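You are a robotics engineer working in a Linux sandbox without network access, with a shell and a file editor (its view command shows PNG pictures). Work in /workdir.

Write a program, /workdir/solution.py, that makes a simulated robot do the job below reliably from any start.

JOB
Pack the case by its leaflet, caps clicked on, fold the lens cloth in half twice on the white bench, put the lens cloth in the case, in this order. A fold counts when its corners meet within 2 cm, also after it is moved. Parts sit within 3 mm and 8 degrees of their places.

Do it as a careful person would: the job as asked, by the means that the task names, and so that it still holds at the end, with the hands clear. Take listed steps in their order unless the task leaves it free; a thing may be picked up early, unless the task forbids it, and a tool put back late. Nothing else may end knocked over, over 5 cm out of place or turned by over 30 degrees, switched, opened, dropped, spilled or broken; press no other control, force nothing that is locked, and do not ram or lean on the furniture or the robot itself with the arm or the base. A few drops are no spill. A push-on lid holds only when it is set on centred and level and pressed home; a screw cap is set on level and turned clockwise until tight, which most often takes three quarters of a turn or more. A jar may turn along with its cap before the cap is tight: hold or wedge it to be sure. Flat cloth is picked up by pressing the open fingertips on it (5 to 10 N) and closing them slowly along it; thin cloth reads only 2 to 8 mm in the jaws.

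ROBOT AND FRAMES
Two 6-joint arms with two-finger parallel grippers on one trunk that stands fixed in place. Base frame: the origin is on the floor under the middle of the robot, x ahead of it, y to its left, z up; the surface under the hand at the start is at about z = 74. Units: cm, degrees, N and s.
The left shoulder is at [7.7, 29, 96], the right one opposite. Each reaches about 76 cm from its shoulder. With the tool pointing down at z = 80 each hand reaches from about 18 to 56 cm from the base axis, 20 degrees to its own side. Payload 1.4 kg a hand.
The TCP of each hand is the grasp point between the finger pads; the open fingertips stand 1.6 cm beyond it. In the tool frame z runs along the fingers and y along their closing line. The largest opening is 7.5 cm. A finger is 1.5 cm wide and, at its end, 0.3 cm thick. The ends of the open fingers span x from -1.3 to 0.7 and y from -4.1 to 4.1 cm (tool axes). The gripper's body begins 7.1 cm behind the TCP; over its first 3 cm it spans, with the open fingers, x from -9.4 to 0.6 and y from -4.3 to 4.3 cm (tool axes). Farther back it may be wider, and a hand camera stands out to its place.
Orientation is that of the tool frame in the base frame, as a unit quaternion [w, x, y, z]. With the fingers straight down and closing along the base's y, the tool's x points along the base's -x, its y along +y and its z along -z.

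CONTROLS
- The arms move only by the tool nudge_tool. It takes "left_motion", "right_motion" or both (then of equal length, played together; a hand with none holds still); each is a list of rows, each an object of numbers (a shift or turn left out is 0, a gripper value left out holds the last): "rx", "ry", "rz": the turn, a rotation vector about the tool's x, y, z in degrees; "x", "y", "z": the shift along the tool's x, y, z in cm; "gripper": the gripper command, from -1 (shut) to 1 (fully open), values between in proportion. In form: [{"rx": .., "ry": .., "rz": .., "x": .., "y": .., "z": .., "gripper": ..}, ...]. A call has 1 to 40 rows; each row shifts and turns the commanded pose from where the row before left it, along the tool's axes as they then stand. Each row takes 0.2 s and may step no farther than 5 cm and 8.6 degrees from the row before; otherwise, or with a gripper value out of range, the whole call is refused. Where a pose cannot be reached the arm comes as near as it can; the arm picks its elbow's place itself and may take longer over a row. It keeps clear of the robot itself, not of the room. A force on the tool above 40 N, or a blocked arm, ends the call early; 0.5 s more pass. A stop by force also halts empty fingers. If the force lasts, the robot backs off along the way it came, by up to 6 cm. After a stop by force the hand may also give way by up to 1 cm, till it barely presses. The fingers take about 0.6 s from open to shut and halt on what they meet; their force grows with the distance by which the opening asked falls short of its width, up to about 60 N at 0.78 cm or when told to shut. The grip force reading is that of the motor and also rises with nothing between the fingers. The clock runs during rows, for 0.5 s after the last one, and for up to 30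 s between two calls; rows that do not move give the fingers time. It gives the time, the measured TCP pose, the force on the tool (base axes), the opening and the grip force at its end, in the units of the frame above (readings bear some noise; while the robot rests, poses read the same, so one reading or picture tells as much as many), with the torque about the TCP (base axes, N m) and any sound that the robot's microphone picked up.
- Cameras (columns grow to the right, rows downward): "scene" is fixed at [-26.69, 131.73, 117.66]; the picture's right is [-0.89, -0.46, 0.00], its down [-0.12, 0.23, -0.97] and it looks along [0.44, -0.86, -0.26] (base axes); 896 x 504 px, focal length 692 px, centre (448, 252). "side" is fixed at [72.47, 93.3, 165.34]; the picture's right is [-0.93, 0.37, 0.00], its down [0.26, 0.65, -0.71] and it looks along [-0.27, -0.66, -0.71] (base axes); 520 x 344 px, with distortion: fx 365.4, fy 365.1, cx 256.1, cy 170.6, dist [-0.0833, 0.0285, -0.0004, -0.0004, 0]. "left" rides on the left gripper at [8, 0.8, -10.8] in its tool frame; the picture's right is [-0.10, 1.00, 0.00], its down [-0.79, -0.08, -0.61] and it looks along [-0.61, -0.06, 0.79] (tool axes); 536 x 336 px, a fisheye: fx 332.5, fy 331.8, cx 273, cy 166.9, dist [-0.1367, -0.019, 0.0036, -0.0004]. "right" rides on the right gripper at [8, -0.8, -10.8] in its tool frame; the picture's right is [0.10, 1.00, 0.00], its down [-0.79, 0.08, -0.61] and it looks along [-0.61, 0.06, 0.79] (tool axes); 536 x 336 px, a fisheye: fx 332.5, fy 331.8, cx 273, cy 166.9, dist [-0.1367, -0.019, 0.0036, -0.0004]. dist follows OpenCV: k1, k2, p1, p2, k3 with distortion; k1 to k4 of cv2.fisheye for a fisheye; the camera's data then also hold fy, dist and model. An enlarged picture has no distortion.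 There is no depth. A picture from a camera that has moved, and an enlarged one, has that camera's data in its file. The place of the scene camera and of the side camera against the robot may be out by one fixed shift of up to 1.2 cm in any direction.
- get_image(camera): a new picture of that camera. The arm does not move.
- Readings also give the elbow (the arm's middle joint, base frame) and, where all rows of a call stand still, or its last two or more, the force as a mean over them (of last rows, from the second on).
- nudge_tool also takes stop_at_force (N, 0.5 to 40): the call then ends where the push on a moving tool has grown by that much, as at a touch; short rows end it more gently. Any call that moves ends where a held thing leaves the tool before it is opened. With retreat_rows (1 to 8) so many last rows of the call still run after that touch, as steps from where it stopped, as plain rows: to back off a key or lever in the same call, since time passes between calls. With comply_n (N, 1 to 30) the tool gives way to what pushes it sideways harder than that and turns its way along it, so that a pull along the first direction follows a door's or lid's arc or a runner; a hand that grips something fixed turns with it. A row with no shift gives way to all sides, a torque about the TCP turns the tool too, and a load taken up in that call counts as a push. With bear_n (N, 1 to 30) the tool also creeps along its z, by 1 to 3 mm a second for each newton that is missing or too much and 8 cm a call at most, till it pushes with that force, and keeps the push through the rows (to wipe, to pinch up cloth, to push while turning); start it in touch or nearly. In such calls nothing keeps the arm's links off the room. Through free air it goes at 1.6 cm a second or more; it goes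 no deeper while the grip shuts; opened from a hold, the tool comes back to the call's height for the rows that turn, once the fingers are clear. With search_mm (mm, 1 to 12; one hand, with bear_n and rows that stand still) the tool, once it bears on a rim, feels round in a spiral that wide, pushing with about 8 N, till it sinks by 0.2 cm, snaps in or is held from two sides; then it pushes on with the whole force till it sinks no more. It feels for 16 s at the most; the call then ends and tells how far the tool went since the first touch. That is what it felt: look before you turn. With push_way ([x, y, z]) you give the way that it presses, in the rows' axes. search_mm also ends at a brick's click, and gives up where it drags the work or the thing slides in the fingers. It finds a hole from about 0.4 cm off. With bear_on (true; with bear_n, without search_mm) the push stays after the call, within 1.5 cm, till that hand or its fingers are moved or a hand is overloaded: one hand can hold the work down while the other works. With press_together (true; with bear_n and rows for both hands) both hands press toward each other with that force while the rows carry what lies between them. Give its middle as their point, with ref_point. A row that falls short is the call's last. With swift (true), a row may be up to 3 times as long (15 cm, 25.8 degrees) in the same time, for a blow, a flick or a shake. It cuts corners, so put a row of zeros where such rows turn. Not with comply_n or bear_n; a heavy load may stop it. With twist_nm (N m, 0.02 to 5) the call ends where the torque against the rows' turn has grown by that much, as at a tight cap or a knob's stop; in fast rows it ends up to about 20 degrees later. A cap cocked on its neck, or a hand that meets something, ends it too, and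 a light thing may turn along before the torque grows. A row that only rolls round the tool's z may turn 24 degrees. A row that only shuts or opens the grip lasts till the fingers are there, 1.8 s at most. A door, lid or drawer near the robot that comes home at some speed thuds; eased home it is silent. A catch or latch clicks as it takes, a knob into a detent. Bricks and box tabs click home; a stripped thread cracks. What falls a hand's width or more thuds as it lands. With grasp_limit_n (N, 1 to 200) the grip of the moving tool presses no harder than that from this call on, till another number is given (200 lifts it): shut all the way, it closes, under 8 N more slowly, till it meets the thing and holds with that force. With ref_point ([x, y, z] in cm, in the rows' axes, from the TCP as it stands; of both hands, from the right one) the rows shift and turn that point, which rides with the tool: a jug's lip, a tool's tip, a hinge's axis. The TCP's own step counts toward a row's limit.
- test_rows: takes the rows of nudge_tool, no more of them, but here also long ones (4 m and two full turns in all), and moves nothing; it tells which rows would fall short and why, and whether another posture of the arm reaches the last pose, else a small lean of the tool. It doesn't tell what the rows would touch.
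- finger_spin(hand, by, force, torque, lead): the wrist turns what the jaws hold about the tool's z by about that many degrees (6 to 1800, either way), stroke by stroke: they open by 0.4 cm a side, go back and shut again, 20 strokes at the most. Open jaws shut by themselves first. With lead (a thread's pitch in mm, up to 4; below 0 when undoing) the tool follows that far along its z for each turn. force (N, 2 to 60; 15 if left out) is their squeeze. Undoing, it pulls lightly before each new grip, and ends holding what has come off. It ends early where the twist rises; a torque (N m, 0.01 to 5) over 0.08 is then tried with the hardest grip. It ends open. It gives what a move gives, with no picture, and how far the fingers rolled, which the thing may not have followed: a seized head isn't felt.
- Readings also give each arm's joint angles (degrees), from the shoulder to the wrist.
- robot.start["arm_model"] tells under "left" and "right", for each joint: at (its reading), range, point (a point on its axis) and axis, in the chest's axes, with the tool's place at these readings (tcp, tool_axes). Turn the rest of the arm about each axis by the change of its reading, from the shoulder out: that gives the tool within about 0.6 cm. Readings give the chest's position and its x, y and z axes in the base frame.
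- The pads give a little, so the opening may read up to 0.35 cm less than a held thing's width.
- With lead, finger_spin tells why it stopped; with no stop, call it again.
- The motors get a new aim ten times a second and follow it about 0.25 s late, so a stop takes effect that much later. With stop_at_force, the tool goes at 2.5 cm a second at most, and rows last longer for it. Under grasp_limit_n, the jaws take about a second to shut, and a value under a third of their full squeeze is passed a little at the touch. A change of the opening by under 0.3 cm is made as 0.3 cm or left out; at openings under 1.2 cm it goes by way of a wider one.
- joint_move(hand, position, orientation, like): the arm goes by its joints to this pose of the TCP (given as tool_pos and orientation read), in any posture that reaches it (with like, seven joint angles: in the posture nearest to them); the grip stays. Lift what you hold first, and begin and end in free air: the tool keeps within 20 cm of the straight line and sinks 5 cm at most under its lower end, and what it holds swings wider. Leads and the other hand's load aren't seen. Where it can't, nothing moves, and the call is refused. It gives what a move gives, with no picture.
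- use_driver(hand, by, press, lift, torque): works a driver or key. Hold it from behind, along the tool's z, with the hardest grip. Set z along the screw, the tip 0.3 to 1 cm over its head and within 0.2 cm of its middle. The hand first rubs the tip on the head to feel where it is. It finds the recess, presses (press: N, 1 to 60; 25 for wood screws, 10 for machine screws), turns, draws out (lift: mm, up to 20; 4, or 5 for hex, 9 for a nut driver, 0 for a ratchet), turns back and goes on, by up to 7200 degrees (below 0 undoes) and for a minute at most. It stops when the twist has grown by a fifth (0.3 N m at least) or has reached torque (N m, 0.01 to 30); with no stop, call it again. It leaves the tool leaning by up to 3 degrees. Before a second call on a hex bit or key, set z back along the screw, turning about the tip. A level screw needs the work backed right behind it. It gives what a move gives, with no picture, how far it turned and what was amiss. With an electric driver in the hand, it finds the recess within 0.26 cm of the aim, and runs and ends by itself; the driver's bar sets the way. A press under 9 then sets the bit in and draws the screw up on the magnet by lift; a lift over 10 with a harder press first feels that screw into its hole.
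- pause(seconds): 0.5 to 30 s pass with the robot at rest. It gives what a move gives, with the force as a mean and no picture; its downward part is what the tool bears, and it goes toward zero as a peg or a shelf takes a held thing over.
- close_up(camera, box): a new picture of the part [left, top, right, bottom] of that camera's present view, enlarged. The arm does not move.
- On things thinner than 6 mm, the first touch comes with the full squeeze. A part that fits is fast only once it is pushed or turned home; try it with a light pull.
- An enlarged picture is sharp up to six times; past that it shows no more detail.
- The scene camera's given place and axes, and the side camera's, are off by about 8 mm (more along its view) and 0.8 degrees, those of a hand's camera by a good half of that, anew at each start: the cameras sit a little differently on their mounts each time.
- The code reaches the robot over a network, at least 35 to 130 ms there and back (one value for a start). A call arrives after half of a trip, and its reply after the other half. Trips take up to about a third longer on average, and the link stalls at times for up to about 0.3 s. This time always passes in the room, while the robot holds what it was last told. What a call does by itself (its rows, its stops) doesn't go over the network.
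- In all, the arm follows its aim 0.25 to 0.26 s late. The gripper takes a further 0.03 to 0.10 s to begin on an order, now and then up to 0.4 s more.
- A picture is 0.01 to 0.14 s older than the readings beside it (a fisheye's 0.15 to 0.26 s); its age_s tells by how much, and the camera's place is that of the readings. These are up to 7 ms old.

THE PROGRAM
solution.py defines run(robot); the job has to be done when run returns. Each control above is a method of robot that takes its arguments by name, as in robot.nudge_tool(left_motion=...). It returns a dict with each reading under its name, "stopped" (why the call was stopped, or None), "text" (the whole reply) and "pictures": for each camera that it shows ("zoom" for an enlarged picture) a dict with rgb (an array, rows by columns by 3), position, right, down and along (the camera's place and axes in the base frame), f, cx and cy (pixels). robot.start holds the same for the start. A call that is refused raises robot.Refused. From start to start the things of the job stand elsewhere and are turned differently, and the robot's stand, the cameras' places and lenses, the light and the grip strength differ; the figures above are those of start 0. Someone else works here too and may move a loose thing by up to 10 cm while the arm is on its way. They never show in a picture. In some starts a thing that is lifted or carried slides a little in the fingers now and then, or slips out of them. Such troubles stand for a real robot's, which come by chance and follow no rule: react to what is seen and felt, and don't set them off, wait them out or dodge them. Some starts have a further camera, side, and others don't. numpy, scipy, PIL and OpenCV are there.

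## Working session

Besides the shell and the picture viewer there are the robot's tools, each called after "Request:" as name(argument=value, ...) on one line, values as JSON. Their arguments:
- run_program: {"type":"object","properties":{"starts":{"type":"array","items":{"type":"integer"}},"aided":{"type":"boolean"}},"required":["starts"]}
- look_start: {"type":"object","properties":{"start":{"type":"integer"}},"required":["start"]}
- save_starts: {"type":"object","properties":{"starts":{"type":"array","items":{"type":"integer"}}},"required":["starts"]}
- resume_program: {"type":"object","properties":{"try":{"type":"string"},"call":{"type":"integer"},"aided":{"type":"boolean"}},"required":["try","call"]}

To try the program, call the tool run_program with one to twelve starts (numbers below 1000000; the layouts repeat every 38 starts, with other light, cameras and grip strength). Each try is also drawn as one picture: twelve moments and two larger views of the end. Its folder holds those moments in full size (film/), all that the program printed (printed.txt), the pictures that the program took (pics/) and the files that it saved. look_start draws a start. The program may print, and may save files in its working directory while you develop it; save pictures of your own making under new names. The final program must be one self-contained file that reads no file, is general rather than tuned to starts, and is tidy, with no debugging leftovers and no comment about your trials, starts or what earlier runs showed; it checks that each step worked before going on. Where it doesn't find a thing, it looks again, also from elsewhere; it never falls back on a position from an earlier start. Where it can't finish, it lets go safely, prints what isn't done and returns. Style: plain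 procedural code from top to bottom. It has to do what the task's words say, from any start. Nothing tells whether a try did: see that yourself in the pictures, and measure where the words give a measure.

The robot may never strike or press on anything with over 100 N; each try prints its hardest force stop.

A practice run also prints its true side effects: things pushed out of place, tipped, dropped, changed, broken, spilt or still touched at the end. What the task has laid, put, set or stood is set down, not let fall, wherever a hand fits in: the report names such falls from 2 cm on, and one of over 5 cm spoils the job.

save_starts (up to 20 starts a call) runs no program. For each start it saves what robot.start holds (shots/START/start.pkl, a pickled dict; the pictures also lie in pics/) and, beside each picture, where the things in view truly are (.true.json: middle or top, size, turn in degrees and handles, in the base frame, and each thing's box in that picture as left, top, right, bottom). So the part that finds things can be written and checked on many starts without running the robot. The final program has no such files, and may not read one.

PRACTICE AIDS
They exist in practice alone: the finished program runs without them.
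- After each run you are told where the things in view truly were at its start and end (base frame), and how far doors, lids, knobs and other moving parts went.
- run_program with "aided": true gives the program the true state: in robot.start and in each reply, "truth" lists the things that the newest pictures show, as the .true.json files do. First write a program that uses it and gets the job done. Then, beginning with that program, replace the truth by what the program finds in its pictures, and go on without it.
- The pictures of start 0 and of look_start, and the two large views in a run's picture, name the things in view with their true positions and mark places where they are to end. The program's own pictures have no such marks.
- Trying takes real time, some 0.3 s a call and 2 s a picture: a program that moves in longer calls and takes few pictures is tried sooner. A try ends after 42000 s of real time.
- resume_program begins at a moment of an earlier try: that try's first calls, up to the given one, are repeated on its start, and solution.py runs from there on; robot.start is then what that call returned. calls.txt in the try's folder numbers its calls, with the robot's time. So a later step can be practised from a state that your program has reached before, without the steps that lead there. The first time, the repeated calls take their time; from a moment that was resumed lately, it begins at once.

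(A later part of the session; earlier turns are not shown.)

```bash
cd /workdir/dev; cat p6.py
```

```text
# ---------------------------------------------------------------- packing

IN_FINGERS = np.array([.6, .25, .6, 2, 6, .001])
SWINGS = (0, 20, -20, 40, -40)
IN_CASE = np.array([.3, .3, .3, 6, 6, .001])
ASIDE = .15 * np.array([(0, 0), (0, 0), (-1, 0), (1, 0), (0, 1), (0, -1), (0, 0)])      # aims of the tries to set a part in


def look_at(hand, name, around=3):
    """A picture and a close look at a part. Other loose parts that the picture shows to be gone are forgotten."""
    view, half = look(hand), height_of(name) / 2
    for other, T in list(W['scene'].items()):
        if other not in (name, 'case') and T[2, 3] < BENCH + .3:
            _, share, count, _ = fit([view], other, T, ON_BENCH / 2, (1, .4, .15))
            if count > 30 and share < .3:
                note(('aim', 'gone', other))
                lose(other)
    return [view, close_look(view, apply(W['scene'][name], [0, 0, half - .5]), half + around)]


def follow_case(view):
    """If the view shows the case elsewhere, moves it there with its contents; tells whether it did."""
    seen, case = see_case(view), W['scene']['case']
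    off = np.zeros(6) if seen is None else between(case, seen[0]) * [1, 1, 0, 0, 0, 1]
    moved = norm(off[:2]) > 1.5 or abs(off[5]) > 3
    for name in ['case'] + [name for name in SHAPE if seated(name)] if moved else []:
        W['scene'][name] = case @ twist(off) @ inv(case) @ W['scene'][name]
    return moved


def watch(hand, name, held=()):
    """Views of a part from the hand and, if the case shows how they go together, one from the parked hand."""
    views = look_at(hand, name)
    aligned = align(views, held)
    if (not aligned or norm((views[0]['tool'] - tool_now(hand))[:3, 3]) > 1.2) and follow_case(look(OTHER[hand])):
        raise Trouble('the case has been moved')
    if aligned:
        far = look_at(OTHER[hand], name, 8)
        for view in far:
            view['other hand'] = views[0]['tool'], opening(hand)
        if align(far):
            return views + far[1:]
    return views


def find_again(name):
    """Seeks a part that is not where it was thought to be: first near there, then all over the bench."""
    places, views = ground_places(), []
    regions = [places[norm(places - W['lost'][name]) < 15]] if name in W['lost'] else []
    for region, looks in zip(regions + [places], (3, 6) if regions else (7,)):
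        targets = region[::1 + len(region) // 150] + [0, 0, 2]
        need = np.ones(len(targets))
        for k in range(looks):
            hand, T, worth = best_view(SIDE, targets, need)
            use(hand)
            travel(hand, T, FULL_OPEN)
            views.append(look(hand))
            align(views[-1:])
            need = need * (1 - .8 * worth)
            found = search_part(views[-3:], name, region) if k else None
            if found is not None:
                W['scene'][name] = found
                return
    raise Trouble('the %s is not to be found' % name)


def lose(name):
    if name in W['scene']:
        W['lost'][name] = np.r_[W['scene'].pop(name)[:2, 3], BENCH]


def holds(hand, name):
    return W['squeeze'][hand] < 200 and -1.5 < opening(hand) - 2 * HOLD[name][0] < .8 and opening(hand) > .5


def pick(hand, name, hold):
    """Takes a part with the hold and lifts it a little; tells whether it was there and came along."""
    width, planned = 2 * HOLD[name][0] + 2, W['scene'][name]
    above = planned @ hold @ shift(z=-np.clip((height_of(name) + 2.8 - hold[2, 3]) / -hold[2, 2], 5, 9))
    cloud = apply(above, hand_points(width))
    travel(hand, shift(z=np.clip((floor_under(cloud, 1.2) + 1.2 - cloud[:, 2]).max(), 0, 8)) @ above, width)
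    for rise, spread in ((1.0, .8), (0, .3)):
        spread = [spread, spread, .2, .001, .001, .001] if planned[2, 2] > .9999 else [spread] * 3 + [4, 4, .001]
        seen = see_part(look_at(hand, name), name, [W['scene'][name]], spread)
        if seen is None or norm(seen[:3, 3] - planned[:3, 3]) > 2:
            if rise:
                return False
            seen = W['scene'][name]
        W['scene'][name], T = seen, shift(z=rise) @ seen @ hold
        if rise:
            travel(hand, T)
        else:
            glide(hand, T, .5)
        settle(hand, T, within=(.3, .3, .3, 3, 3, 5) if rise else (.12, .12, .12, 1.2, 1.2, 5))
    note(('down', hand, name))
    W['grip'] = inv(tool_now(hand)) @ seen
    W['grip'][1, 3] = 0
    W['first grip'] = W['grip']
    W['squeeze'][hand] = HOLD[name][2]
    set_fingers(hand, [0, 0])
    if holds(hand, name):
        glide(hand, shift(z=2) @ tool_now(hand), .5)
    note(('up', hand, name))
    return holds(hand, name)


def see_held(hand, name, goal, swings=(0,)):
    """Finds how the part lies in the fingers. Gives its goal, moved by the arm's present error."""
    if not holds(hand, name):
        raise Trouble('the %s slipped from the fingers' % name)
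    W['scene'][name] = tool_now(hand) @ W['grip']
    views = watch(hand, name, [name])
    pads = views[0]['tool'] @ shift(z=1)
    guesses = [pads @ twist([0, 0, 0, 0, swing, 0]) @ inv(pads) @ W['scene'][name] @ shift(z=-slip)
               for swing in swings for slip in (0, 1)]
    seen = see_part(views, name, guesses, IN_FINGERS / (1 if len(views) > 2 else 2))
    if seen is None:
        raise Trouble('the %s is not seen in the fingers' % name)
    W['scene'][name], W['grip'] = seen, inv(views[0]['tool']) @ seen
    if name in CAP and goal[2, 3] > BENCH + 2:
        base = see_part(views, CAP[name][0], [goal_of(CAP[name][0])], [.2, .2, .1, 4, 4, .001])
        goal = goal if base is None else pose(goal[:3, :3], apply(base, [0, 0, CAP[name][1]]))
    note(('held', name, seen, goal, len(views)))
    return tool_now(hand) @ inv(views[0]['tool']) @ goal


def carry(hand, name, goal):
    """Brings the held part to a pose in free air."""
    travel(hand, goal @ inv(W['grip']), load=(name, apply(W['grip'], part_points(name))))


def hover(hand, goal, rise, within):
    """Brings the held part over the goal: first up or across, then down."""
    miss = miss_of(hand, shift(z=rise) @ goal, W['grip'])
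    if norm(miss[:2]) > .3 and abs(miss[2]) > .3:
        corner = shift(*-miss[:2], rise) if miss[2] > 0 else shift(z=rise - miss[2])
        settle(hand, corner @ goal, W['grip'], (.25, .25, .3, 4, 4, 8), 4)
    if miss[2] < -.8:
        glide(hand, shift(z=rise + .2) @ goal @ inv(W['grip']), .5)
    settle(hand, shift(z=rise) @ goal, W['grip'], (within, within, .2, 1.5, 1.5, 6))


def strain(hand, grip, forces):
    """By how many degrees each joint gives when the frame grip pushes with each force (base axes)."""
    now = tool_now(hand)
    lever = np.degrees(jacobian(hand, joints_for(hand, now), shift(*(now @ grip)[:3, 3]))[:3]) / 100
    return forces @ lever / STIFFNESS


def leads(hand, grip, forces):
    """By how much each joint's command has to lead for the frame grip to push with each force."""
    lead = strain(hand, grip, forces)
    return W['sag'][hand] + lead + SLACK * np.tanh(lead)


def press(hand, grip, force):
    """Pushes the frame grip straight down with the force."""
    start, end = joints_for(hand, W['command'][hand]), read_joints(hand) + leads(hand, grip, np.array([0, 0, -force]))
    return send({hand: [start + (end - start) * k for k in (.34, .67, 1, 1)]})


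def rub(hand, T, force, sideways):
    """Presses the held part down at the pose and pushes it round in all directions, so that it finds its way in."""
    k = np.arange(14)
    round_about = sideways * np.interp(k, [0, 2, 11, 13], [0, 1, 1, 0])[:, None] * direction(45 * k + 180) * [1, 1.4]
    forces = np.c_[(round_about + [.08 * force, 0]) @ T[:2, :2].T, -force * np.interp(k, [0, 2, 11, 13], [.3, 1, 1, .7])]
    return send({hand: motor_angles(hand, T @ inv(W['grip'])) + leads(hand, W['grip'], forces)})


def lower(hand, goal, entry, lean):
    """Lowers the held part step by step, but no farther than it follows. Gives its height over the goal."""
    for k, rise in enumerate(np.arange(entry - .3, -.75, -.45)):
        glide(hand, shift(z=rise) @ goal @ twist(lean * ([k < 1] * 3 + [k < 2] * 3)) @ inv(W['grip']), .25)
        left = -miss_of(hand, goal, W['grip'])[2]
        if left > rise + .5 or left < .15:
            break
    return left


def aim(hand, name, place, goal, spot, rise):
    """Brings the held part by sight over a spot near its goal. Gives the goal as last seen."""
    for _ in range(3):
        hover(hand, goal @ spot, rise, .15)
        goal = see_held(hand, name, place)
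        slid = between(inv(W['first grip']), inv(W['grip']))
        if norm(slid[:3]) > 1.8 or norm(slid[3:]) > 12:
            raise Trouble('the %s has slid in the fingers' % name)
        miss = miss_of(hand, goal @ spot, W['grip'])
        if norm(miss[:2]) < .25 and norm(miss[3:5]) < 3:
            break
    hover(hand, goal @ spot, rise, .1)
    return goal


def insert(hand, name, place):
    """Sets the held part into its pocket or onto its neck, edge first, and sees that it has gone in straight."""
    entry = CAP[name][2] - CAP[name][1] if name in CAP else FOAM_TOP - CASE_FLOOR
    over = height_of(CAP[name][0]) - CAP[name][1] if name in CAP else entry
    deep, lean = max(entry - .5, .55), np.array([-.25, 0, 0, 0, -4 if name in CAP else 4, 0])
    carry(hand, name, shift(z=over + 2) @ place)
    goal = see_held(hand, name, place, SWINGS)
    if norm(between(W['first grip'], W['grip'])[3:]) > 12:
        raise Trouble('the %s has swung in the fingers' % name)
    hover(hand, goal, over + .8, .2)
    for aside in ASIDE:
        goal = aim(hand, name, place, goal, shift(*aside) @ twist(lean), entry + .6)
        spot = goal @ shift(*aside)
        left = lower(hand, spot, entry, lean)
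        note(('tap', hand, name, goal))
        for sideways in (1, 1.8, 2.6):
            if left > deep and norm(miss_of(hand, spot, W['grip'])[:2]) < .45 and 'snap' not in W['heard']:
                rub(hand, shift(z=entry - .1) @ spot @ twist(lean * [0, 0, 0, 1, 1, 1]), 4, sideways)
                left = -miss_of(hand, goal, W['grip'])[2]
                note(('rub', hand, name, goal))
        if 'snap' in W['heard']:
            return
        if left < deep + .15:
            glide(hand, shift(z=-.3) @ goal @ inv(W['grip']), .25)
            goal = see_held(hand, name, place)
            miss = miss_of(hand, goal, W['grip'])
            note(('in', name, miss))
            if -miss[2] < deep and norm(miss[:2]) < .35 and norm(miss[3:5]) < 8:
                return
        press(hand, np.eye(4), 0)
        glide(hand, shift(z=entry + .8 + miss_of(hand, goal, W['grip'])[2]) @ tool_now(hand), .3)
    raise Trouble('the %s does not go in' % name)


def click_on(hand, name):
    """Presses a held cap harder and harder till it snaps on."""
    for force in range(4, 33, 4):
        if 'snap' in W['heard'] or not press(hand, W['grip'], force):
            break
    note(('clicked', name, force, W['heard']))
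    if 'snap' in W['heard']:
        W['clicked'].add(name)


def set_down(hand, name, place):
    """Stands the held part on the bench."""
    carry(hand, name, shift(z=2) @ place)
    try:
        place = see_held(hand, name, place, SWINGS)
    except Trouble:
        if not holds(hand, name):
            raise
    hover(hand, place, .7, .5)
    glide(hand, shift(z=-.6) @ place @ inv(W['grip']), .3)
    W['scene'][name] = shift(*(tool_now(hand) @ W['grip'])[:2, 3], BENCH)


def put_aside(hand, name):
    """Stands the held part on some free spot; tells whether it stayed in the fingers till there."""
    for _ in range(3):
        try:
            set_down(hand, name, plan_stand(hand, name))
            return True
        except Trouble:
            note(('trouble',))
            W['scene'][name] = tool_now(hand) @ W['grip']
            if not holds(hand, name):
                return False
            glide(hand, shift(z=3) @ tool_now(hand), 1)
    foot = apply(tool_now(hand) @ W['grip'], part_points(name))
    glide(hand, shift(z=(floor_under(foot, 0, [name]) - foot[:, 2]).max()) @ tool_now(hand), .5)
    return False


def let_go(hand, name):
    """Eases the arm, opens the fingers as far as there is room and lifts them off the part."""
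    press(hand, np.eye(4), 0)
    T, widths = tool_now(hand), 2 * HOLD[name][0] + np.array([.9, 1.4, 2])
    costs = np.array([crowding(apply(T, hand_points(width)), [name]) for width in widths])
    set_fingers(hand, [widths[costs <= costs[0] + .1].max()] * 2)
    W['squeeze'][hand] = 200
    glide(hand, T @ shift(z=-np.clip((W['scene'][name][2, 3] + height_of(name) + 2.5 - T[2, 3]) / -T[2, 2], 5, 8)), 1)


def seated(name):
    if name not in W['scene'] or name in CAP and name not in W['clicked']:
        return False
    off = between(goal_of(name), W['scene'][name])
    return norm(off[:2]) < .4 and abs(off[2]) < .25 and norm(off[3:5]) < 6.5


def review(hand, name):
    """Looks whether the part just put in, and those before it, sit in their places."""
    W['scene'][name] = goal_of(name)
    views = watch(hand, name)
    for other in ORDER:
        if other == name or seated(other) or other in W['clicked'] and other not in W['scene']:
            goal = goal_of(other)
            _, share, count, _ = fit(views, other, goal, IN_CASE / 6, (.15, .1))
            note(('review', other, share, count))
            W['scene'][other] = goal
            if other == name or share < .6 and count > 60:
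                guesses = [goal @ twist([0, 0, rise, *tilt * direction(way), 0])
                           for rise, tilt in ((.7, 20), (1, 45)) for way in range(0, 360, 60)]
                seen = see_part(views, other, [goal, goal @ shift(z=1.3)] + guesses, IN_CASE)
                note(('seat', other, seen))
                if seen is None:
                    lose(other)
                else:
                    W['scene'][other] = seen


def move_part(name):
    """Takes a part to its place or nearer to it. If that goes amiss, it is stood on the bench or sought anew."""
    for cap in W['clicked']:
        if CAP[cap][0] == name:
            W['scene'].pop(cap, None)
    hand, hold, W['scene'][name], end = plan_move(name)
    use(hand)
    W['heard'], there = '', False
    try:
        there = pick(hand, name, hold)
        if not there:
            raise Trouble('the %s was not taken' % name)
        if end[2, 3] > BENCH:
            insert(hand, name, end)
            if name in CAP:
                click_on(hand, name)
        else:
            set_down(hand, name, end)
    except Trouble:
        note(('trouble',))
        W['missed'].append((name, hand, heading(hold)[1]))
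        if holds(hand, name):
            there = put_aside(hand, name)
        elif W['squeeze'][hand] < 200:
            there, W['scene'][name] = False, tool_now(hand) @ W['grip']
    let_go(hand, name)
    if norm((W['scene'][name] - goal_of(name))[:2, 3]) < 1.5:
        review(hand, name)
    elif not there:
        lose(name)


def pack_case():
    """Puts the parts in and the caps on, in the leaflet's order, till all are seen in their places."""
    tries = dict.fromkeys(ORDER, 0)
    while not all(map(seated, ORDER)):
        unplaced = [name for name in ORDER if not seated(name)]
        name = next((name for name in unplaced if name not in {*W['scene'], *W['clicked']} and tries[name] < 3), unplaced[0])
        tries[name] += 1
        if tries[name] > 14:
            raise Trouble('the %s does not get into its place' % name)
        try:
            if name in W['scene']:
                move_part(name)
            else:
                find_again(name)
        except Trouble:
            note(('trouble',))
            tries[name] += 2
            lose(name)
            back_off()
```

```bash
cd /workdir/dev; cat p4.py
```

```text
# ---------------------------------------------------------------- finding things

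FINGERTIPS = np.array([[.6, 3.98, 1.5], [.6, -3.98, 1.5]])
ON_BENCH = np.array([1.5, 1.5, .001, .001, .001, .001])     # how far the six coordinates of a standing part may be off
ANY_CASE = np.array([5, 5, 2, 5, 5, 8])
SAME_CASE = np.array([.3, .3, .2, .4, .4, .4])


def look(hand):
    return make_view(hand, W['robot'].get_image(camera=hand)['pictures'][hand])


def close_look(view, middle, radius):
    """An enlarged picture of a ball around the middle, taken from where the view was taken."""
    h, w = view['image'].shape[:2]
    half = min(view['f'][0] * radius / norm(middle - view['camera'][:3, 3]), h / 2 - 1)
    u, v = np.clip(project(view, middle), half, [w - half, h - half])
    box = [int(u - half), int(v - half), int(u + half), int(v + half)]
    return make_view(view['hand'], W['robot'].close_up(camera=view['hand'], box=box)['pictures']['zoom'])


def usable(view, pixels):
    """Which pixels show the room rather than the hand."""
    if 'free' not in view:
        h, w = view['image'].shape[:2]
        grid = np.mgrid[1:h + 2:3, 1:w + 2:3][::-1].transpose(1, 2, 0).astype(float)
        view['free'] = ~hidden_by_hands(view, rays(view, grid), both=False)
    cell = np.clip(pixels // 3, 0, np.array(view['free'].shape[::-1]) - 1).astype(int)
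    return in_picture(view, pixels) & view['free'][cell[..., 1], cell[..., 0]]


def grid_points(xs, ys, z=BENCH):
    x, y = np.meshgrid(xs, ys, indexing='ij')
    return np.stack([x.ravel(), y.ravel(), np.full(x.size, z)], 1)


def search_case(view):
    """The place and turn at which the bay, the foam and the bench around them match best."""
    bay = grid_points(np.linspace(-8, 8, 4), np.linspace(-14, 1, 4), CASE_FLOOR)
    foam = grid_points([-8.7, -3.1, 3.1, 8.5], [4.3, 9.6, 15], FOAM_TOP)
    around = np.array([[x, y, 0] for x in (-12, 0, 12) for y in (-19, -7, 7, 19) if x or abs(y) > 9])
    colours = np.array([COLOUR['blue']] * len(bay) + [COLOUR['foam']] * len(foam) + [(1, 1, 1)] * len(around))
    places, best = grid_points(np.arange(32, 82, 1.2), np.arange(-55, 35, 1.2)), []
    for yaw in range(-30, 31, 10):
        pixels = project(view, places[:, None] + np.vstack([bay, foam, around]) @ rot([0, 0, yaw]).T)
        score = ((likeness(sample(view['image'], pixels), colours) - .4) * usable(view, pixels)).sum(1)
        best.append((score.max() - abs(yaw) / 20, pose(rot([0, 0, yaw]), places[score.argmax()])))
    return max(best, key=lambda entry: entry[0])[1]


def see_case(view):
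    """The case as this view shows it, with the weight matrix of that pose; None if it is not seen well."""
    for attempt in range(2):
        if attempt or 'case' in W['scene']:
            guess = search_case(view) if attempt else W['scene']['case']
            T, share, count, information = fit([view], 'case', guess, ANY_CASE, (3, 3, 2, 1, .5, .3, .15, .15))
            if share > .55 and share * count > 90:
                return T, information
    return None


def align(views, held=()):
    """Takes out what is left of the arm's error in views from one pose, by the case and what is in it; tells whether that worked.

    What the hand holds moves along with it.
    """
    def correct(change):
        for view in views:
            view['tool'], view['camera'] = change @ view['tool'], change @ view['camera']
        for name in held:
            W['scene'][name] = change @ W['scene'][name]

    case, best = W['scene']['case'], (.4, views[0]['tool'])
    packed = [name for name in SHAPE if seated(name) and name not in held]
    for wide in ((1, .6), (3, 2, 1.2, .6)):
        first = views[0]['tool']
        for reaches in (wide, (.4, .2, .15)):
            T, share, count, _ = fit(views, 'case', case, SAME_CASE, reaches, packed)
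            correct(case @ inv(T))
        if share > best[0] and count > 60:
            best = share, views[0]['tool']
        correct(first @ inv(views[0]['tool']))
        if best[0] > .5:
            break
    correct(best[1] @ inv(first))
    return best[0] > .4


def see_fingertips(views):
    """Pixels of the two open fingertips: the ends of what stays dark in all of a hand's views."""
    bright = cv2.GaussianBlur(np.max([np.minimum(v['image'].max(2), .8) for v in views], 0), (0, 0), .6)
    dark = cv2.resize(bright, None, fx=4, fy=4, interpolation=cv2.INTER_CUBIC) < .55
    labels = cv2.connectedComponents(dark.astype(np.uint8))[1]
    tips = []
    for tip in FINGERTIPS:
        u, v = (4 * project(views[0], apply(views[0]['tool'], tip + [0, tip[1] / 5, -3.5]))).astype(int)
        left = max(u - 200, 0)
        near = labels[v - 40:v + 40, left:u + 200]
        rows, columns = np.nonzero(labels[:, left:u + 200] == np.bincount(near[near > 0], minlength=1).argmax())
        tips.append([(left + columns[rows < rows.min() + 6].mean() + .5) / 4 - .5, rows.min() / 4 - .5])
    return np.array(tips)


def calibrate(sightings, tips):
    """Finds the joints' errors, the cameras' mounts and the case's place that best explain the sightings."""
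    prior = np.r_[np.tile([.5, .8, 1, 4, 2.5, 2.5, 2, 1.2, .8, .6, .4, .6, .4, .4, .4], 2), 50, 50, 30]
    roots = [np.linalg.cholesky(np.linalg.inv(np.linalg.inv(information + 1e-6 * np.eye(6))
                                              + np.diag([.08] * 3 + [.2] * 3) ** 2)).T for _, _, information in sightings]
    first, home = W['scene']['case'], joints_for('left', tool([32, 13, 96]))

    def misfits(x):
        groups = []
        for hand, part in zip(SIDE, x[:30].reshape(2, 15)):
            W['offset'][hand], W['drift'][hand], W['mount'][hand] = part[:6], part[6:9], twist(part[9:])
            near_home = forward(hand, home + part[:6])[:3, 3] + part[6:9] - forward(hand, home)[:3, 3]
            groups.append(np.r_[near_home / .6, 0, 0, 0])
        W['scene']['case'] = first @ twist(np.r_[x[30:32], 0, 0, 0, x[32]])
        for (view, seen, _), root in zip(sightings, roots):
            place_view(view)
            groups.append(root @ between(seen, inv(view['camera']) @ W['scene']['case']))
        for view, pixels in tips:
            place_view(view)
            groups.append(np.r_[(project(view, apply(view['tool'], FINGERTIPS)) - pixels).ravel() / 1.5, 0, 0])
        return np.array(groups)

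    x = np.zeros(33)
    for turn in range(7 if tips else 3):
        r = misfits(x)
        J = np.stack([(misfits(x + d) - r) / .01 for d in .01 * np.eye(33)], -1).reshape(-1, 33)
        weight = np.repeat(1 / (1 + (turn > 1) * (r * r).sum(1) / 25), 6)
        x = x - np.linalg.solve(J.T @ (J * weight[:, None]) + np.diag(prior ** -2), J.T @ (weight * r.ravel()) + x / prior ** 2)
    return norm(misfits(x))


def part_score(view, name, places, axis):
    """How much the view looks like the part with its foot at each place, and how much of it is in sight there."""
    shape, (a, b, _), colours = SHAPE[name], bands(name), band_colours(name, axis)
    eye = view['camera'][:3, 3] - places - axis * height_of(name) / 2
    up, aside = unit(eye) @ axis[:, None], unit(np.cross(axis, eye))
    out, toward = np.sqrt(abs(1 - up * up)), np.cross(aside, axis)

    def spots(z, r, angle):
        return (places[:, None] + (r * np.cos(angle))[..., None] * toward[:, None]
                + (r * np.sin(angle))[..., None] * aside[:, None] + z[..., None] * axis)

    z, r = (shape[1:] + shape[:-1]).T / 2
    area = norm(np.diff(shape, axis=0)) * r
    band = np.repeat(np.flatnonzero((area > .06 * area.sum()) & (a > -.5)), 3)
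    angle = np.resize([-1, 0, 1], len(band)) * np.where(a[band] > .5, .8, 2.1)
    pixels = project(view, spots(z[band], r[band], angle))
    weight = area[band] * np.maximum(a[band] * np.cos(angle) * out + b[band] * up, 0) * np.where(a[band] > .5, 1, 1.8)
    free = weight * usable(view, pixels)
    inside = (likeness(sample(view['image'], pixels), colours[band]) * free).sum(1) / (free.sum(1) + 1e-6)

    angle = np.arange(12) * np.pi / 6 + np.pi / 12
    rise, wide = -np.cos(angle) * out, np.hypot(np.cos(angle) * up, np.sin(angle))
    outer = (rise[..., None] * shape[:, 0] + wide[..., None] * shape[:, 1]).argmax(-1)
    rim = spots(shape[outer, 0], shape[outer, 1], np.arctan2(np.sin(angle), np.cos(angle) * up))
    normal = spots(rise, wide, np.arctan2(np.sin(angle), np.cos(angle) * up)) - places[:, None]
    pixels = project(view, rim + np.array([-.3, .3])[:, None, None, None] * normal)
    step = np.minimum(norm(np.diff(sample(view['image'], pixels), axis=0)[0]) / .25, 1)
    seen = usable(view, pixels).all(0)
    outline = (step * seen).sum(1) / (seen.sum(1) + 1e-6)
    return inside * outline, free.sum(1) / weight.sum(1) * seen.mean(1) * np.minimum(1, 35 / norm(eye)) ** 2


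def combined_score(views, name, places, axis=np.array([0, 0, 1])):
    total, sight = np.zeros(len(places)), np.zeros(len(places))
    for view in views:
        near = usable(view, project(view, places + 1.5 * axis)) & (norm(places - view['camera'][:3, 3]) < 55)
        if near.any():
            score, share = part_score(view, name, places[near], axis)
            total[near] += score * share
            sight[near] += share
    return total / (sight + .1)


def ground_places(step=.4):
    """Points of the bench and of the case on which a loose part could rest."""
    places = grid_points(np.arange(-32, 16, step), np.arange(-41, 55, step), 0)
    inside = (abs(places[:, :2]) < CASE_HALF).all(1)
    places[inside, 2] = np.where(places[inside, 1] < FOAM_MIDDLE[1] - FOAM_HALF[1], CASE_FLOOR, FOAM_TOP)
    places = apply(W['scene']['case'], places)
    return places[places[:, 0] > 15]


def vacant(places, radius):
    """Which of the places have no known part within the radius."""
    return np.all([norm(places[:, :2] - T[:2, 3]) > SHAPE[name][0, 1] + radius - .3
                   for name, T in W['scene'].items() if name in SHAPE] + [np.ones(len(places))], 0)


def find_parts(views):
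    """Puts the parts into the scene that the views show standing on the bench, the plainest first."""
    places = ground_places()
    places = places[floor_under(places, 1) == BENCH]
    scores = {name: combined_score(views, name, places) for name in SHAPE}
    while scores:
        scores = {name: score * vacant(places, SHAPE[name][0, 1]) for name, score in scores.items()}
        name = max(scores, key=lambda n: scores[n].max())
        score = scores.pop(name)
        if score.max() > .3:
            W['scene'][name] = fit(views, name, shift(*places[score.argmax()]), ON_BENCH, (.5, .3, .15))[0]


def see_part(views, name, guesses, spread, least=.5):
    """The part's pose near the first guess, unless a later one fits clearly better; None if none fits."""
    found = None
    for k, guess in enumerate(guesses[:1] + guesses):
        T, share, count, _ = fit(views, name, guess, np.array(spread) / (1 if k else 4), (.8, .5, .3, .15, .1))
        if share > least and count > 30:
            found, least = T, share + .08
        if least > .75:
            break
    return found


def search_part(views, name, places):
    """The pose of a part that the views show standing or lying at one of the places, or None."""
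    radius, height = SHAPE[name][:, 1].max(), height_of(name)
    places, options = places[vacant(places, SHAPE[name][0, 1])], []
    for yaw, tilt in [(0, 0)] + [(yaw, 90) for yaw in range(0, 360, 15)]:
        R = rot([0, 0, yaw]) @ rot([0, tilt, 0])
        feet = places[::3] + [0, 0, radius] - height / 2 * R[:, 2] if tilt else places
        score = combined_score(views, name, feet, R[:, 2])
        spread = [.3, .6, .6, 10, 5, .001] if tilt else ON_BENCH + [0, 0, .2, 0, 0, 0]
        options.append((score.max() - .3 * (tilt > 0), pose(R, feet[score.argmax()]), spread))
    best, found = .65, None
    for score, guess, spread in sorted(options, key=lambda option: -option[0])[:6]:
        T, share, count, _ = fit(views, name, guess, spread, (.8, .5, .3, .15, .1))
        note(('search', name, score, share, count, T))
        if score > .15 and share > .35 and count > 60 and score / 2 + share > best:
            best, found = score / 2 + share, T
    return found


def best_view(hands, targets, need):
    """The hand and pose that show most of what is still needed at the target points, and what they show of each."""
    best, middle = (0, None, None, None), np.average(targets, axis=0, weights=need + 1e-6)
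    spots = [np.r_[middle[:2] + (x, y), z] for x in (-20, -10, 0, 10) for y in range(-30, 31, 10) for z in (92, 100)]
    poses = np.array([tool(p, yaw, pitch) for p in spots for yaw in range(-90, 91, 30) for pitch in (-35, -20, -5, 10)])
    for hand in hands:
        view = W['open view'][hand]
        fine = poses[(joint_room(hand, poses) > 4) & (poses[:, 1, 3] * SIDE[hand] > -22)]
        cloud = placed_points(fine, few_hand_points(FULL_OPEN))
        fine = fine[(cloud[..., 2] > floor_under(cloud, 3) + 3).all(1)]
        if len(fine):
            local = np.einsum('nji,nkj->nki', fine[:, :3, :3], targets - fine[:, None, :3, 3])
            sight = (fine @ inv(view['tool']) @ view['camera'])[:, None, :3, 3] - targets
            worth = (usable(view, project(view, apply(view['tool'], local))) * np.minimum(1, 33 / norm(sight)) ** 2
                     * np.minimum(1, unit(sight)[..., 2] / .75) ** 2)
            i = (worth @ need).argmax()
            best = max(best, (worth[i] @ need, hand, fine[i], worth[i]), key=lambda entry: entry[0])
    if best[1] is None:
        raise Trouble('no hand can look at the place')
    return best[1:]


def use(hand):
    """Gets the other hand out of the way."""
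    if W['active'] not in (None, hand):
        park(W['active'])
    W['active'] = hand


def survey():
    """Looks over the bench, calibrates both arms on the case and finds the parts."""
    sightings, views = [], []

    def sight(hand, T):
        travel(hand, T, FULL_OPEN)
        view = W['open view'][hand] = look(hand)
        views.append(view)
        seen = see_case(view)
        if seen:
            W['scene'].setdefault('case', pose(rot([0, 0, np.degrees(seen[0][1, 0])]), [*seen[0][:2, 3], BENCH]))
            sightings.append((view, inv(view['camera']) @ seen[0], seen[1]))
            calibrate(sightings, [])
        return seen

    for hand in SIDE:
        anchor(hand, tool([28, 20 * SIDE[hand], 101]))
    park('left')
    for hand in ('right', 'left'):
        use(hand)
        s = SIDE[hand]
        for y, yaw in ((-22, 0), (-5, 30), (-38, -10)):
            if 'case' not in W['scene']:
                sight(hand, tool([31, y, 97], yaw, 3))
        if 'case' not in W['scene']:
            raise Trouble('the case is not in sight')
        case = W['scene']['case']
        for x, y, yaw, pitch in (((-18, -8, 15, 12), (-11, 9, 45, 20), (-10, 9, -20, 20), (-15, 6, 20, 33)) if s < 0 else
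                                 ((-20, 22, -30, 12), (-12, 15, -70, 20), (-12, 15, -5, 20), (-15, 15, -30, 33))):
            for T in (case @ tool([x - back, y, 14.5], yaw, pitch) for back in (0, 4, 8)):
                if joint_room(hand, T) > 3 and route(hand, tool_now(hand), T, FULL_OPEN):
                    sight(hand, T)
                    break
        targets = apply(case, grid_points(np.arange(-31, 9, 3), np.arange(-40, 41, 4), 2))
        targets = targets[(abs(apply(inv(case), targets)[:, :2]) > CASE_HALF).any(1)]
        need = np.where(s * (targets[:, 1] - case[1, 3]) > -10, 1.0, .2)
        for _ in range(3):
            _, T, worth = best_view([hand], targets, need)
            sight(hand, T)
            need = need * (1 - .8 * worth)
    calibrate(sightings, [(W['open view'][h], see_fingertips([v for v in views if v['hand'] == h])) for h in SIDE])
    for view in views:
        place_view(view)
        align([view])
    find_parts(views)
    return views
```

```bash
cd /workdir; ls runs/126_start4491/pics | grep png | tail -70 | tr '\n' ' '; cat dev/tl.py; cat dev/mm.py
```

```text
269_zoom.png 272_right.png 274_right.png 276_right.png 277_zoom.png 279_right.png 280_zoom.png 289_right.png 290_zoom.png 291_left.png 292_zoom.png 307_right.png 308_zoom.png 309_left.png 310_zoom.png 316_right.png 317_zoom.png 318_left.png 319_zoom.png 323_right.png 324_zoom.png 325_left.png 327_zoom.png 329_right.png 330_zoom.png 332_right.png 333_zoom.png 340_right.png 341_zoom.png 342_left.png 344_zoom.png 354_right.png 355_zoom.png 356_left.png 357_zoom.png 363_right.png 364_zoom.png 365_left.png 366_zoom.png 371_right.png 372_zoom.png 373_left.png 374_zoom.png 378_right.png 381_right.png 383_right.png 385_right.png 387_right.png 391_left.png 394_right.png 396_right.png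 400_left.png 403_right.png 405_right.png 408_right.png 410_right.png 412_right.png 415_left.png 419_right.png 421_right.png 424_left.png 428_right.png 430_right.png 432_right.png 434_right.png 436_right.png 440_left.png 443_right.png 445_right.png 448_left.png import json,glob,numpy as np,sys,cv2
# timeline of zoom pictures: dominant part colour, camera place and tool pitch
d='/workdir/runs/'+sys.argv[1]
for f in sorted(glob.glob(d+'/pics/*t.json'),key=lambda f:int(f.split('/')[-1].split('_')[0])):
    n=int(f.split('/')[-1].split('_')[0])
    if not int(sys.argv[2])<=n<=int(sys.argv[3]): continue
    j=json.load(open(f));z=.79*np.array(j['along'])-.61*np.array(j['down'])
    if j['position'][2]>100: continue
    print(f.split('/')[-1][:-5],'%.0f %.0f %.1f p%.0f'%(*j['position'],np.degrees(np.arccos(-z[2]/np.linalg.norm(z)))),end=' | ')
print()
import cv2,sys,numpy as np,glob
d=sys.argv[1];I=[]
for n in sys.argv[2:]:
    f=glob.glob('/workdir/runs/%s/pics/%s_*.png'%(d,n))[0]
    im=cv2.imread(f);s=min(400/im.shape[1],300/im.shape[0]);im=cv2.resize(im,None,fx=s,fy=s,interpolation=cv2.INTER_AREA)
    o=np.zeros((300,400,3),np.uint8);o[:im.shape[0],:im.shape[1]]=im[:300,:400];cv2.putText(o,f.split('/')[-1],(2,14),0,.5,(0,0,255),1);I.append(o)
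I+=[I[0]*0]*(-len(I)%4)
cv2.imwrite('/workdir/v/a.png',np.vstack([np.hstack(I[i:i+4]) for i in range(0,len(I),4)]))
```

```bash
cd /workdir/dev; python3 mm.py 126_start4491 378 381 383 385 387 391 394 396 400 403 405 408
```

```text
(no output)
```

View /workdir/v/a.png

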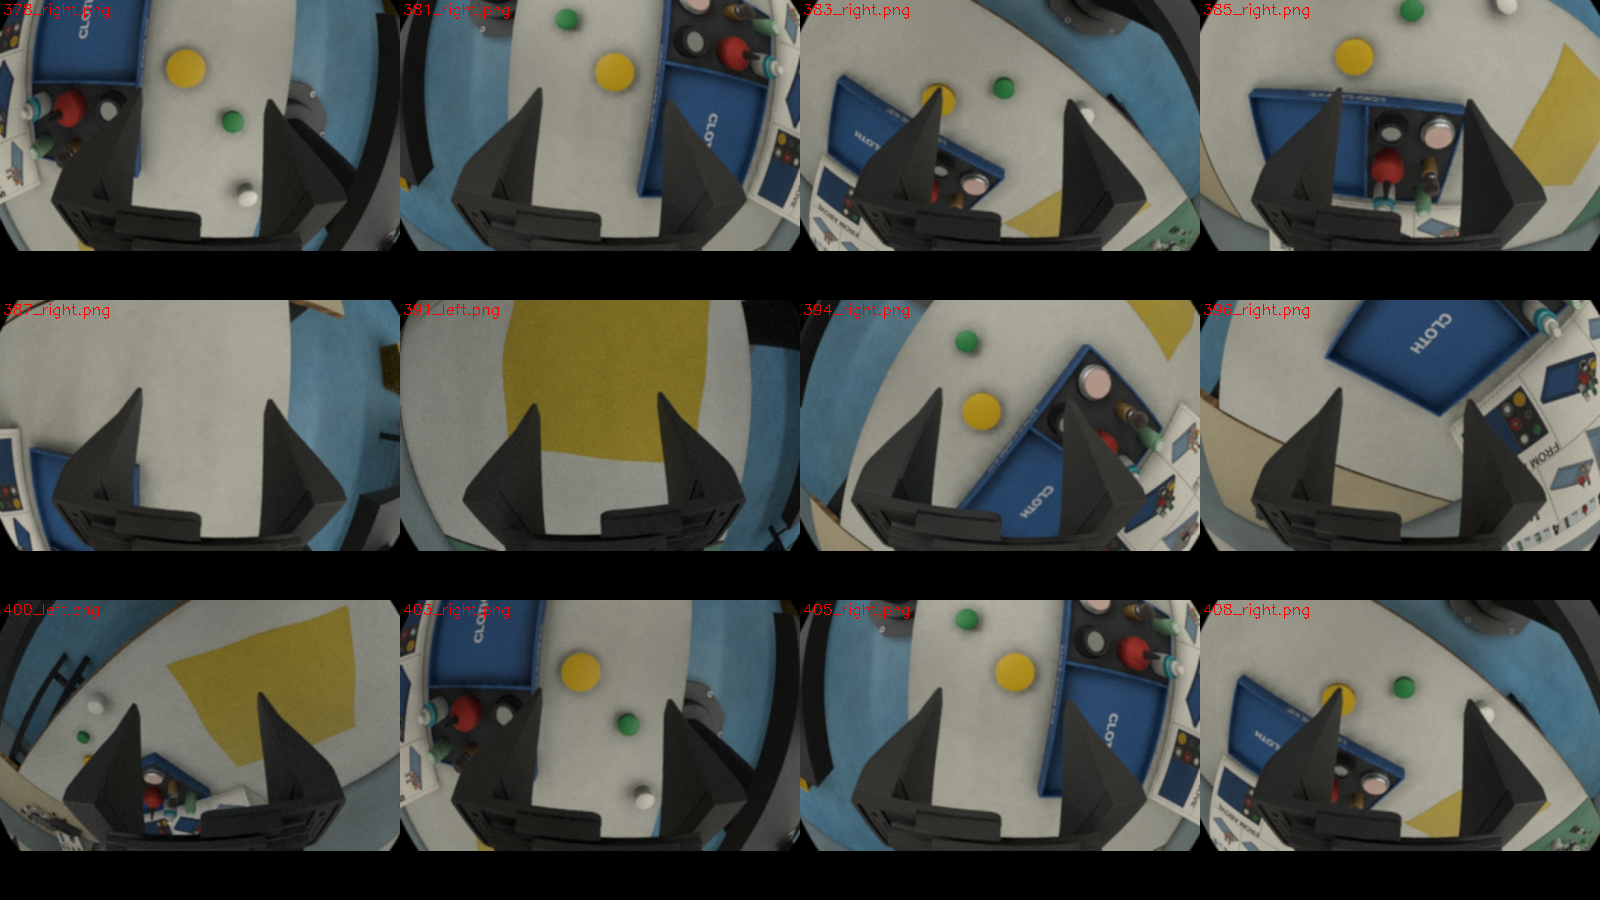

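```bash
cd /workdir/dev; cat p2.py; cat /workdir/runs/126_start4491/pics/378_right.json
```

```text
# ---------------------------------------------------------------- pictures

def make_view(hand, picture):
    """A hand camera's picture in bench-white units, with its optics and the arms' state."""
    rgb, fisheye = picture['rgb'].astype(np.float32), picture.get('model') == 'fisheye'
    top = rgb.max(2)
    pale = (rgb.min(2) > .6 * top) & (top > 40)
    if fisheye and pale.any():
        W['whites'][hand].append(np.median(rgb[pale & (top >= np.percentile(top[pale], 60))], 0))
    white = np.median(W['whites'][hand] or [np.full(3, 160)], 0)
    axes = Rotation.from_matrix(np.array([picture['right'], picture['down'], picture['along']]).T).as_matrix()
    view = {'hand': hand, 'image': rgb / np.float32(white), 'white': white, 'q': read_joints(hand),
            'steer': steering(hand, read_joints(hand)), 'opening': opening(hand),
            'other hand': (tool_now(OTHER[hand]), opening(OTHER[hand])),
            'given': inv(read_pose(hand)) @ pose(axes, picture['position']),
            'f': np.array([picture['f'], picture.get('fy', picture['f'])]),
            'centre': np.array([picture['cx'], picture['cy']]), 'dist': picture['dist'] if fisheye else None}
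    place_view(view)
    return view


def place_view(view):
    """Sets the view's tool and camera pose by the present calibration."""
    view['tool'] = forward(view['hand'], view['q'] + joint_error(view['hand'], view['steer']))
    view['camera'] = view['tool'] @ W['mount'][view['hand']] @ view['given']


def lens(view, angle):
    if view['dist'] is None:
        return np.tan(np.minimum(angle, 1.45))
    k, t = view['dist'], np.minimum(angle, 1.2)
    t2 = t * t
    return t * (1 + t2 * (k[0] + t2 * (k[1] + t2 * (k[2] + t2 * k[3]))))


def project(view, points):
    v = apply(inv(view['camera']), points)
    r = np.hypot(v[..., 0], v[..., 1]) + 1e-9
    return view['centre'] + view['f'] * v[..., :2] * (lens(view, np.arctan2(r, v[..., 2])) / r)[..., None]


def rays(view, pixels):
    n = (pixels - view['centre']) / view['f']
    table = np.linspace(0, 1.2, 600)
    angle = np.interp(norm(n), lens(view, table), table)[..., None]
    return np.concatenate([unit(n) * np.sin(angle), np.cos(angle)], -1) @ view['camera'][:3, :3].T


def in_picture(view, pixels):
    h, w = view['image'].shape[:2]
    ok = (pixels[..., 0] > 3) & (pixels[..., 0] < w - 4) & (pixels[..., 1] > 3) & (pixels[..., 1] < h - 4)
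    return ok if view['dist'] is None else ok & (norm((pixels - view['centre']) / view['f']) < .83)


def sample(image, pixels):
    """The image's values at an array of pixels of any shape."""
    flat = pixels.reshape(-1, 2).astype(np.float32)
    grid = np.pad(flat, ((0, 1024 - len(flat) % 1024), (0, 0))).reshape(-1, 1024, 2)
    values = cv2.remap(image, grid[..., 0], grid[..., 1], cv2.INTER_LINEAR, borderMode=cv2.BORDER_REPLICATE)
    return values.reshape((-1,) + image.shape[2:])[:len(flat)].reshape(pixels.shape[:-1] + image.shape[2:])


def likeness(seen, colour, spread=.09):
    """How well seen colours match a colour, from 0 to 1, allowing for shade."""
    colour = np.asarray(colour, np.float32)
    shade = np.clip((seen * colour).sum(-1) / (colour * colour).sum(-1), .5, 1.25)[..., None]
    return np.exp(-.5 * ((seen / shade - colour) ** 2).sum(-1) / spread ** 2 / 2)


# ---------------------------------------------------------------- what the cameras should see

def hit_convex(origin, directions, planes):
    """Distance along each ray to a convex body given by its planes (normal, offset)."""
    slope = directions @ planes[:, :3].T
    t = -(planes[:, :3] @ origin + planes[:, 3]) / np.where(abs(slope) < 1e-9, 1e-9, slope)
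    enter, leave = np.where(slope < 0, t, 0).max(-1), np.where(slope >= 0, t, np.inf).min(-1)
    return np.where(enter < leave, enter, np.inf)


def box_planes(low, high):
    return np.c_[np.vstack([np.eye(3), -np.eye(3)]), np.r_[-np.array(high), low]]


def hit_case(origin, directions):
    """Distance to the case and the colour there, for rays in the case's frame."""
    t = hit_convex(origin, directions, box_planes([*-CASE_HALF, 0], [*CASE_HALF, CASE_RIM]))
    rim, divider, top, floor = (origin[:2] + directions[:, :2] * (z - origin[2]) / (directions[:, 2:] - 1e-9)
                                for z in (CASE_RIM, DIVIDER, FOAM_TOP, CASE_FLOOR))
    foam = ((abs(rim) < FOAM_MIDDLE + FOAM_HALF).all(1) & (divider[:, 1] > FOAM_MIDDLE[1] - FOAM_HALF[1])
            & (abs(top - FOAM_MIDDLE) < FOAM_HALF).all(1))
    colour = np.where(foam[:, None], COLOUR['foam'], COLOUR['blue'])
    level = np.where(foam, FOAM_TOP, np.nan)
    for x, y, r in POCKET.values():
        inside = foam & (norm(top - [x, y]) < r)
        colour[inside & (norm(floor - [x, y]) < r)] = COLOUR['blue']
        level[inside] = CASE_FLOOR
    return np.where(np.isnan(level), t, (level - origin[2]) / (directions[:, 2] - 1e-9)), colour


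def bands(name):
    """Each band of a round part as the line a * radius + b * height = c, with (a, b) pointing out."""
    step = unit(np.diff(SHAPE[name], axis=0))
    a, b = step[:, 0], -step[:, 1]
    return a, b, a * SHAPE[name][:-1, 1] + b * SHAPE[name][:-1, 0]


def band_colours(name, axis):
    """The bands' colours in light from above, with the part's axis pointing this way."""
    a, b, _ = bands(name)
    light = .6 + .4 * np.maximum(b * axis[2] + .7 * a * norm(axis[:2]), 0)
    return np.array([COLOUR[p[2]] for p in PROFILE[name][1:]]) * light[:, None]


def hit_part(name, origin, directions, axis):
    """Distance to a round part and the colour there, for rays in the part's frame."""
    (a, b, c), shape = bands(name), SHAPE[name]
    A, B, C = (directions[:, :2] ** 2).sum(1)[:, None], directions[:, :2] @ origin[:2, None], origin[:2] @ origin[:2]
    u, v = c - b * origin[2], -b * directions[:, 2:]
    square = a * a * (B * B - A * C) - 2 * B * u * v + A * u * u + C * v * v
    t = (u * v - a * a * B - a * np.sqrt(abs(square))) / (a * a * A - v * v + 1e-15)
    at = np.stack([origin[2] + t * directions[:, 2:], np.sqrt(abs(A * t * t + 2 * B * t + C))], -1) - shape[:-1]
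    step = np.diff(shape, axis=0)
    along = (at * step).sum(-1) / (step * step).sum(-1)
    on = (square >= 0) & (t > 0) & (along >= 0) & (along <= 1) & (abs(at[..., 1] * a + at[..., 0] * b) < 1e-3)
    t = np.where(on, t, np.inf)
    return t.min(1), band_colours(name, axis)[t.argmin(1)]


@functools.lru_cache()
def hand_hulls(width):
    """The planes of the two fingers, the palm and the wrist, all taken a little larger than they are."""
    fingers = [ConvexHull([[x, s * (width / 2 + y), z] for z, xs, ys in ((1.8, (.9, -1), (-.1, .5)), (-7.3, (1, -9.6), (-.1, 2.9)))
                           for x in xs for y in ys]).equations for s in (1, -1)]
    return fingers + [box_planes([-9.5, -7, -12], [1, 7, -6]), box_planes([-9, -4.5, -26], [10, 4.5, -10])]


def hidden_by_hands(view, directions, distance=np.inf, both=True):
    """Which rays meet the camera's own hand, or the other one, before the distance."""
    bodies = [(view['tool'], hand_hulls(view['opening'])[:3]), (view['other hand'][0], hand_hulls(view['other hand'][1]))]
    return np.min([hit_convex(apply(inv(T), view['camera'][:3, 3]), directions @ T[:3, :3], planes)
                   for T, hulls in bodies[:1 + both] for planes in hulls], 0) < distance


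def expect(view, pixels, scene):
    """For each pixel the index of the thing seen (-1 bench, -2 unknown) and its colour."""
    directions, origin = rays(view, pixels), view['camera'][:3, 3]
    nearest, index, colour = np.full(len(pixels), np.inf), np.full(len(pixels), -1), np.ones((len(pixels), 3))
    for i, (name, T) in enumerate(scene.items()):
        o, d = apply(inv(T), origin), directions @ T[:3, :3]
        near = np.flatnonzero(norm(np.cross(d, o - [0, 0, 3])) < (20 if name == 'case' else 6.5))
        if len(near):
            t, c = hit_case(o, d[near]) if name == 'case' else hit_part(name, o, d[near], T[:3, 2])
            closer = t < nearest[near]
            nearest[near[closer]], index[near[closer]], colour[near[closer]] = t[closer], i, c[closer]
    index[hidden_by_hands(view, directions, nearest) | ~in_picture(view, pixels)] = -2
    return index, colour


def line_points(a, b, spacing):
    """Points along a line, each with its direction."""
    a, b = np.array(a, float), np.array(b, float)
    n = max(1, round(norm(b - a) / spacing))
    return np.c_[a + np.outer((np.arange(n) + .5) / n, b - a), np.tile(unit(b - a), (n, 1))]


def ring_points(x, y, z, r, spacing):
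    t = np.linspace(0, 2 * np.pi, max(8, round(2 * np.pi * r / spacing)), endpoint=False)
    return np.c_[x + r * np.cos(t), y + r * np.sin(t), z + 0 * t, -np.sin(t), np.cos(t), 0 * t]


def model_edges(name, eye):
    """Points and directions of all edges that a thing may show to an eye, in the thing's frame."""
    edges = []
    if name == 'case':
        square = np.array([[1, -1], [1, 1], [-1, 1], [-1, -1]])
        outer, inner = CASE_HALF * square, FOAM_MIDDLE + FOAM_HALF * square
        for corners, heights in ((outer, [CASE_RIM] * 4), (outer, [0] * 4), (inner, [FOAM_TOP] * 4),
                                 (inner, [DIVIDER] + [CASE_RIM] * 3)):
            edges += [line_points([*corners[i - 1], z], [*corners[i], z], .5) for i, z in enumerate(heights)]
        edges += [ring_points(x, y, z, r, .3) for x, y, r in POCKET.values() for z in (FOAM_TOP, CASE_FLOOR)]
        return np.vstack(edges)
    shape = SHAPE[name]
    edges += [ring_points(0, 0, z, r, .15) for z, r in shape if r > 0]
    for low, high, a, b, c in zip(shape[:-1], shape[1:], *bands(name)):
        if a * norm(eye[:2]) > abs(c - b * eye[2]):
            for s in (1, -1):
                t = np.arctan2(eye[1], eye[0]) + s * np.arccos((c - b * eye[2]) / (a * norm(eye[:2])))
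                edges.append(line_points(*([r * np.cos(t), r * np.sin(t), z] for z, r in (low, high)), .15))
    return np.vstack(edges)


# ---------------------------------------------------------------- fitting things to pictures

def measure_edges(view, name, scene, reach, frame):
    """Seeks the thing's visible edges within reach (cm) of where they should be.

    Gives each edge point's miss (cm), how that changes as the thing moves with the frame, and whether an edge was seen.
    """
    T, eye = scene[name], view['camera'][:3, 3]
    edges = model_edges(name, apply(inv(T), eye))
    pixels = project(view, apply(T, edges[:, :3]))
    across = unit(project(view, apply(T, edges[:, :3] + .01 * edges[:, 3:])) - pixels)[:, ::-1] * [1, -1]
    scale = view['f'][0] / norm(apply(T, edges[:, :3]) - eye)
    probes = pixels + np.array([-2.5, -.15, .15, 2.5])[:, None, None] * across
    index, colour = expect(view, probes.reshape(-1, 2), scene)
    index, colour = index.reshape(4, -1), colour.reshape(4, -1, 3)
    keep = ((index > -2).all(0) & (index[1:3] == list(scene).index(name)).any(0) & (norm(colour[1] - colour[2]) > .1)
            & (norm(colour[0] - colour[1]) < .15) & (norm(colour[2] - colour[3]) < .15))
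    if not keep.any():
        return np.zeros(0), np.zeros((0, 6)), np.zeros(0, bool)
    points, pixels, across, scale = apply(inv(frame) @ T, edges[keep, :3]), pixels[keep], across[keep], scale[keep]
    before, after = colour[1, keep, None], colour[2, keep, None]
    span = np.clip(reach * np.median(scale), 2.5, 60)
    s = np.arange(-span - 2.5, span + 2.6, .5)
    line, along = pixels[:, None] + s[:, None] * across[:, None], across[:, None, ::-1] * [1, -1]
    strip = cv2.GaussianBlur(sum(sample(view['image'], line + k * along) for k in (-1.2, 0, 1.2)) / 3, (5, 1), 1)
    contrast, slope = after - before, strip[:, 7:-3] - strip[:, 3:-7]
    # Where the two sides differ only by shade or gloss, either may be the brighter one.
    sure = (norm(unit(after) - unit(before)) > .1) | (abs(np.log(norm(after) / norm(before))) > 1)
    rise = np.where(sure, (slope * unit(contrast - .75 * contrast.mean(-1, keepdims=True))).sum(-1), norm(slope))
    merit, s = rise, s[5:-5]
    if span > 5:
        wrong = ((strip[:, :-10] - before) ** 2).sum(-1) + ((strip[:, 10:] - after) ** 2).sum(-1)
        cap = np.where(sure, .4 * norm(contrast), .1)
        merit = (np.minimum(rise, cap) + .05 * rise) * np.exp(-wrong * sure / .4 - .5 * (s / span) ** 2)
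    rows, best = np.arange(len(points)), np.clip(merit.argmax(1), 1, len(s) - 2)
    left, peak, right = rise[rows, best - 1], rise[rows, best], rise[rows, best + 1]
    miss = s[best] + .5 * np.clip(.5 * (left - right) / np.minimum(left - 2 * peak + right, -1e-6), -1, 1)
    change = np.stack([((project(view, apply(frame @ twist(d), points)) - pixels) * across).sum(1) / .01
                       for d in .01 * np.eye(6)], 1)
    scale = np.maximum(scale, 10)
    return miss / scale, change / scale[:, None], peak > .025 + .05 * (norm(contrast) * sure)[:, 0]


def fit(views, name, guess, spread, reaches, riders=()):
    """Moves a thing from the guess, within the spread of its six coordinates, till its edges match the views.

    The riders move along with it.
    Gives the pose, the share of the edge points in sight that match, their number, and the weight matrix of the pose.
    """
    seats = {name: np.eye(4), **{rider: inv(W['scene'][name]) @ W['scene'][rider] for rider in riders}}
    T, prior = guess, np.diag(np.array(spread, float) ** -2)
    for reach in reaches:
        scene = {**W['scene'], **{thing: T @ seat for thing, seat in seats.items()}}
        miss, change, seen = map(np.concatenate, zip(*(measure_edges(view, thing, scene, reach, T)
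                                                       for view in views for thing in seats)))
        noise, drift, step = .02 + .12 * reach, between(guess, T), np.zeros(6)
        for power in (1, 1, 1, 2, 2, 2):
            weight = seen / (1 + ((miss - change @ step) / (2 * noise)) ** 2) ** power / noise ** 2 / 8
            information = change.T @ (change * weight[:, None])
            step = np.linalg.solve(information + prior, change.T @ (weight * miss) - prior @ drift)
        T = T @ twist(step)
    matched = (seen & (abs(miss - change @ step) < .1)).sum()
    return T, matched / max(len(miss), 1), len(miss), information


{"position": [40.31, -31.93, 104.93], "right": [-0.9986, -0.0461, -0.0275], "down": [-0.0526, 0.9447, 0.3238], "along": [0.0111, 0.3248, -0.9457], "f": 332.5, "cx": 273.0, "cy": 166.9, "fy": 331.8, "dist": [-0.1367, -0.019, 0.0036, -0.0004], "model": "fisheye", "age_s": 0.186}
```

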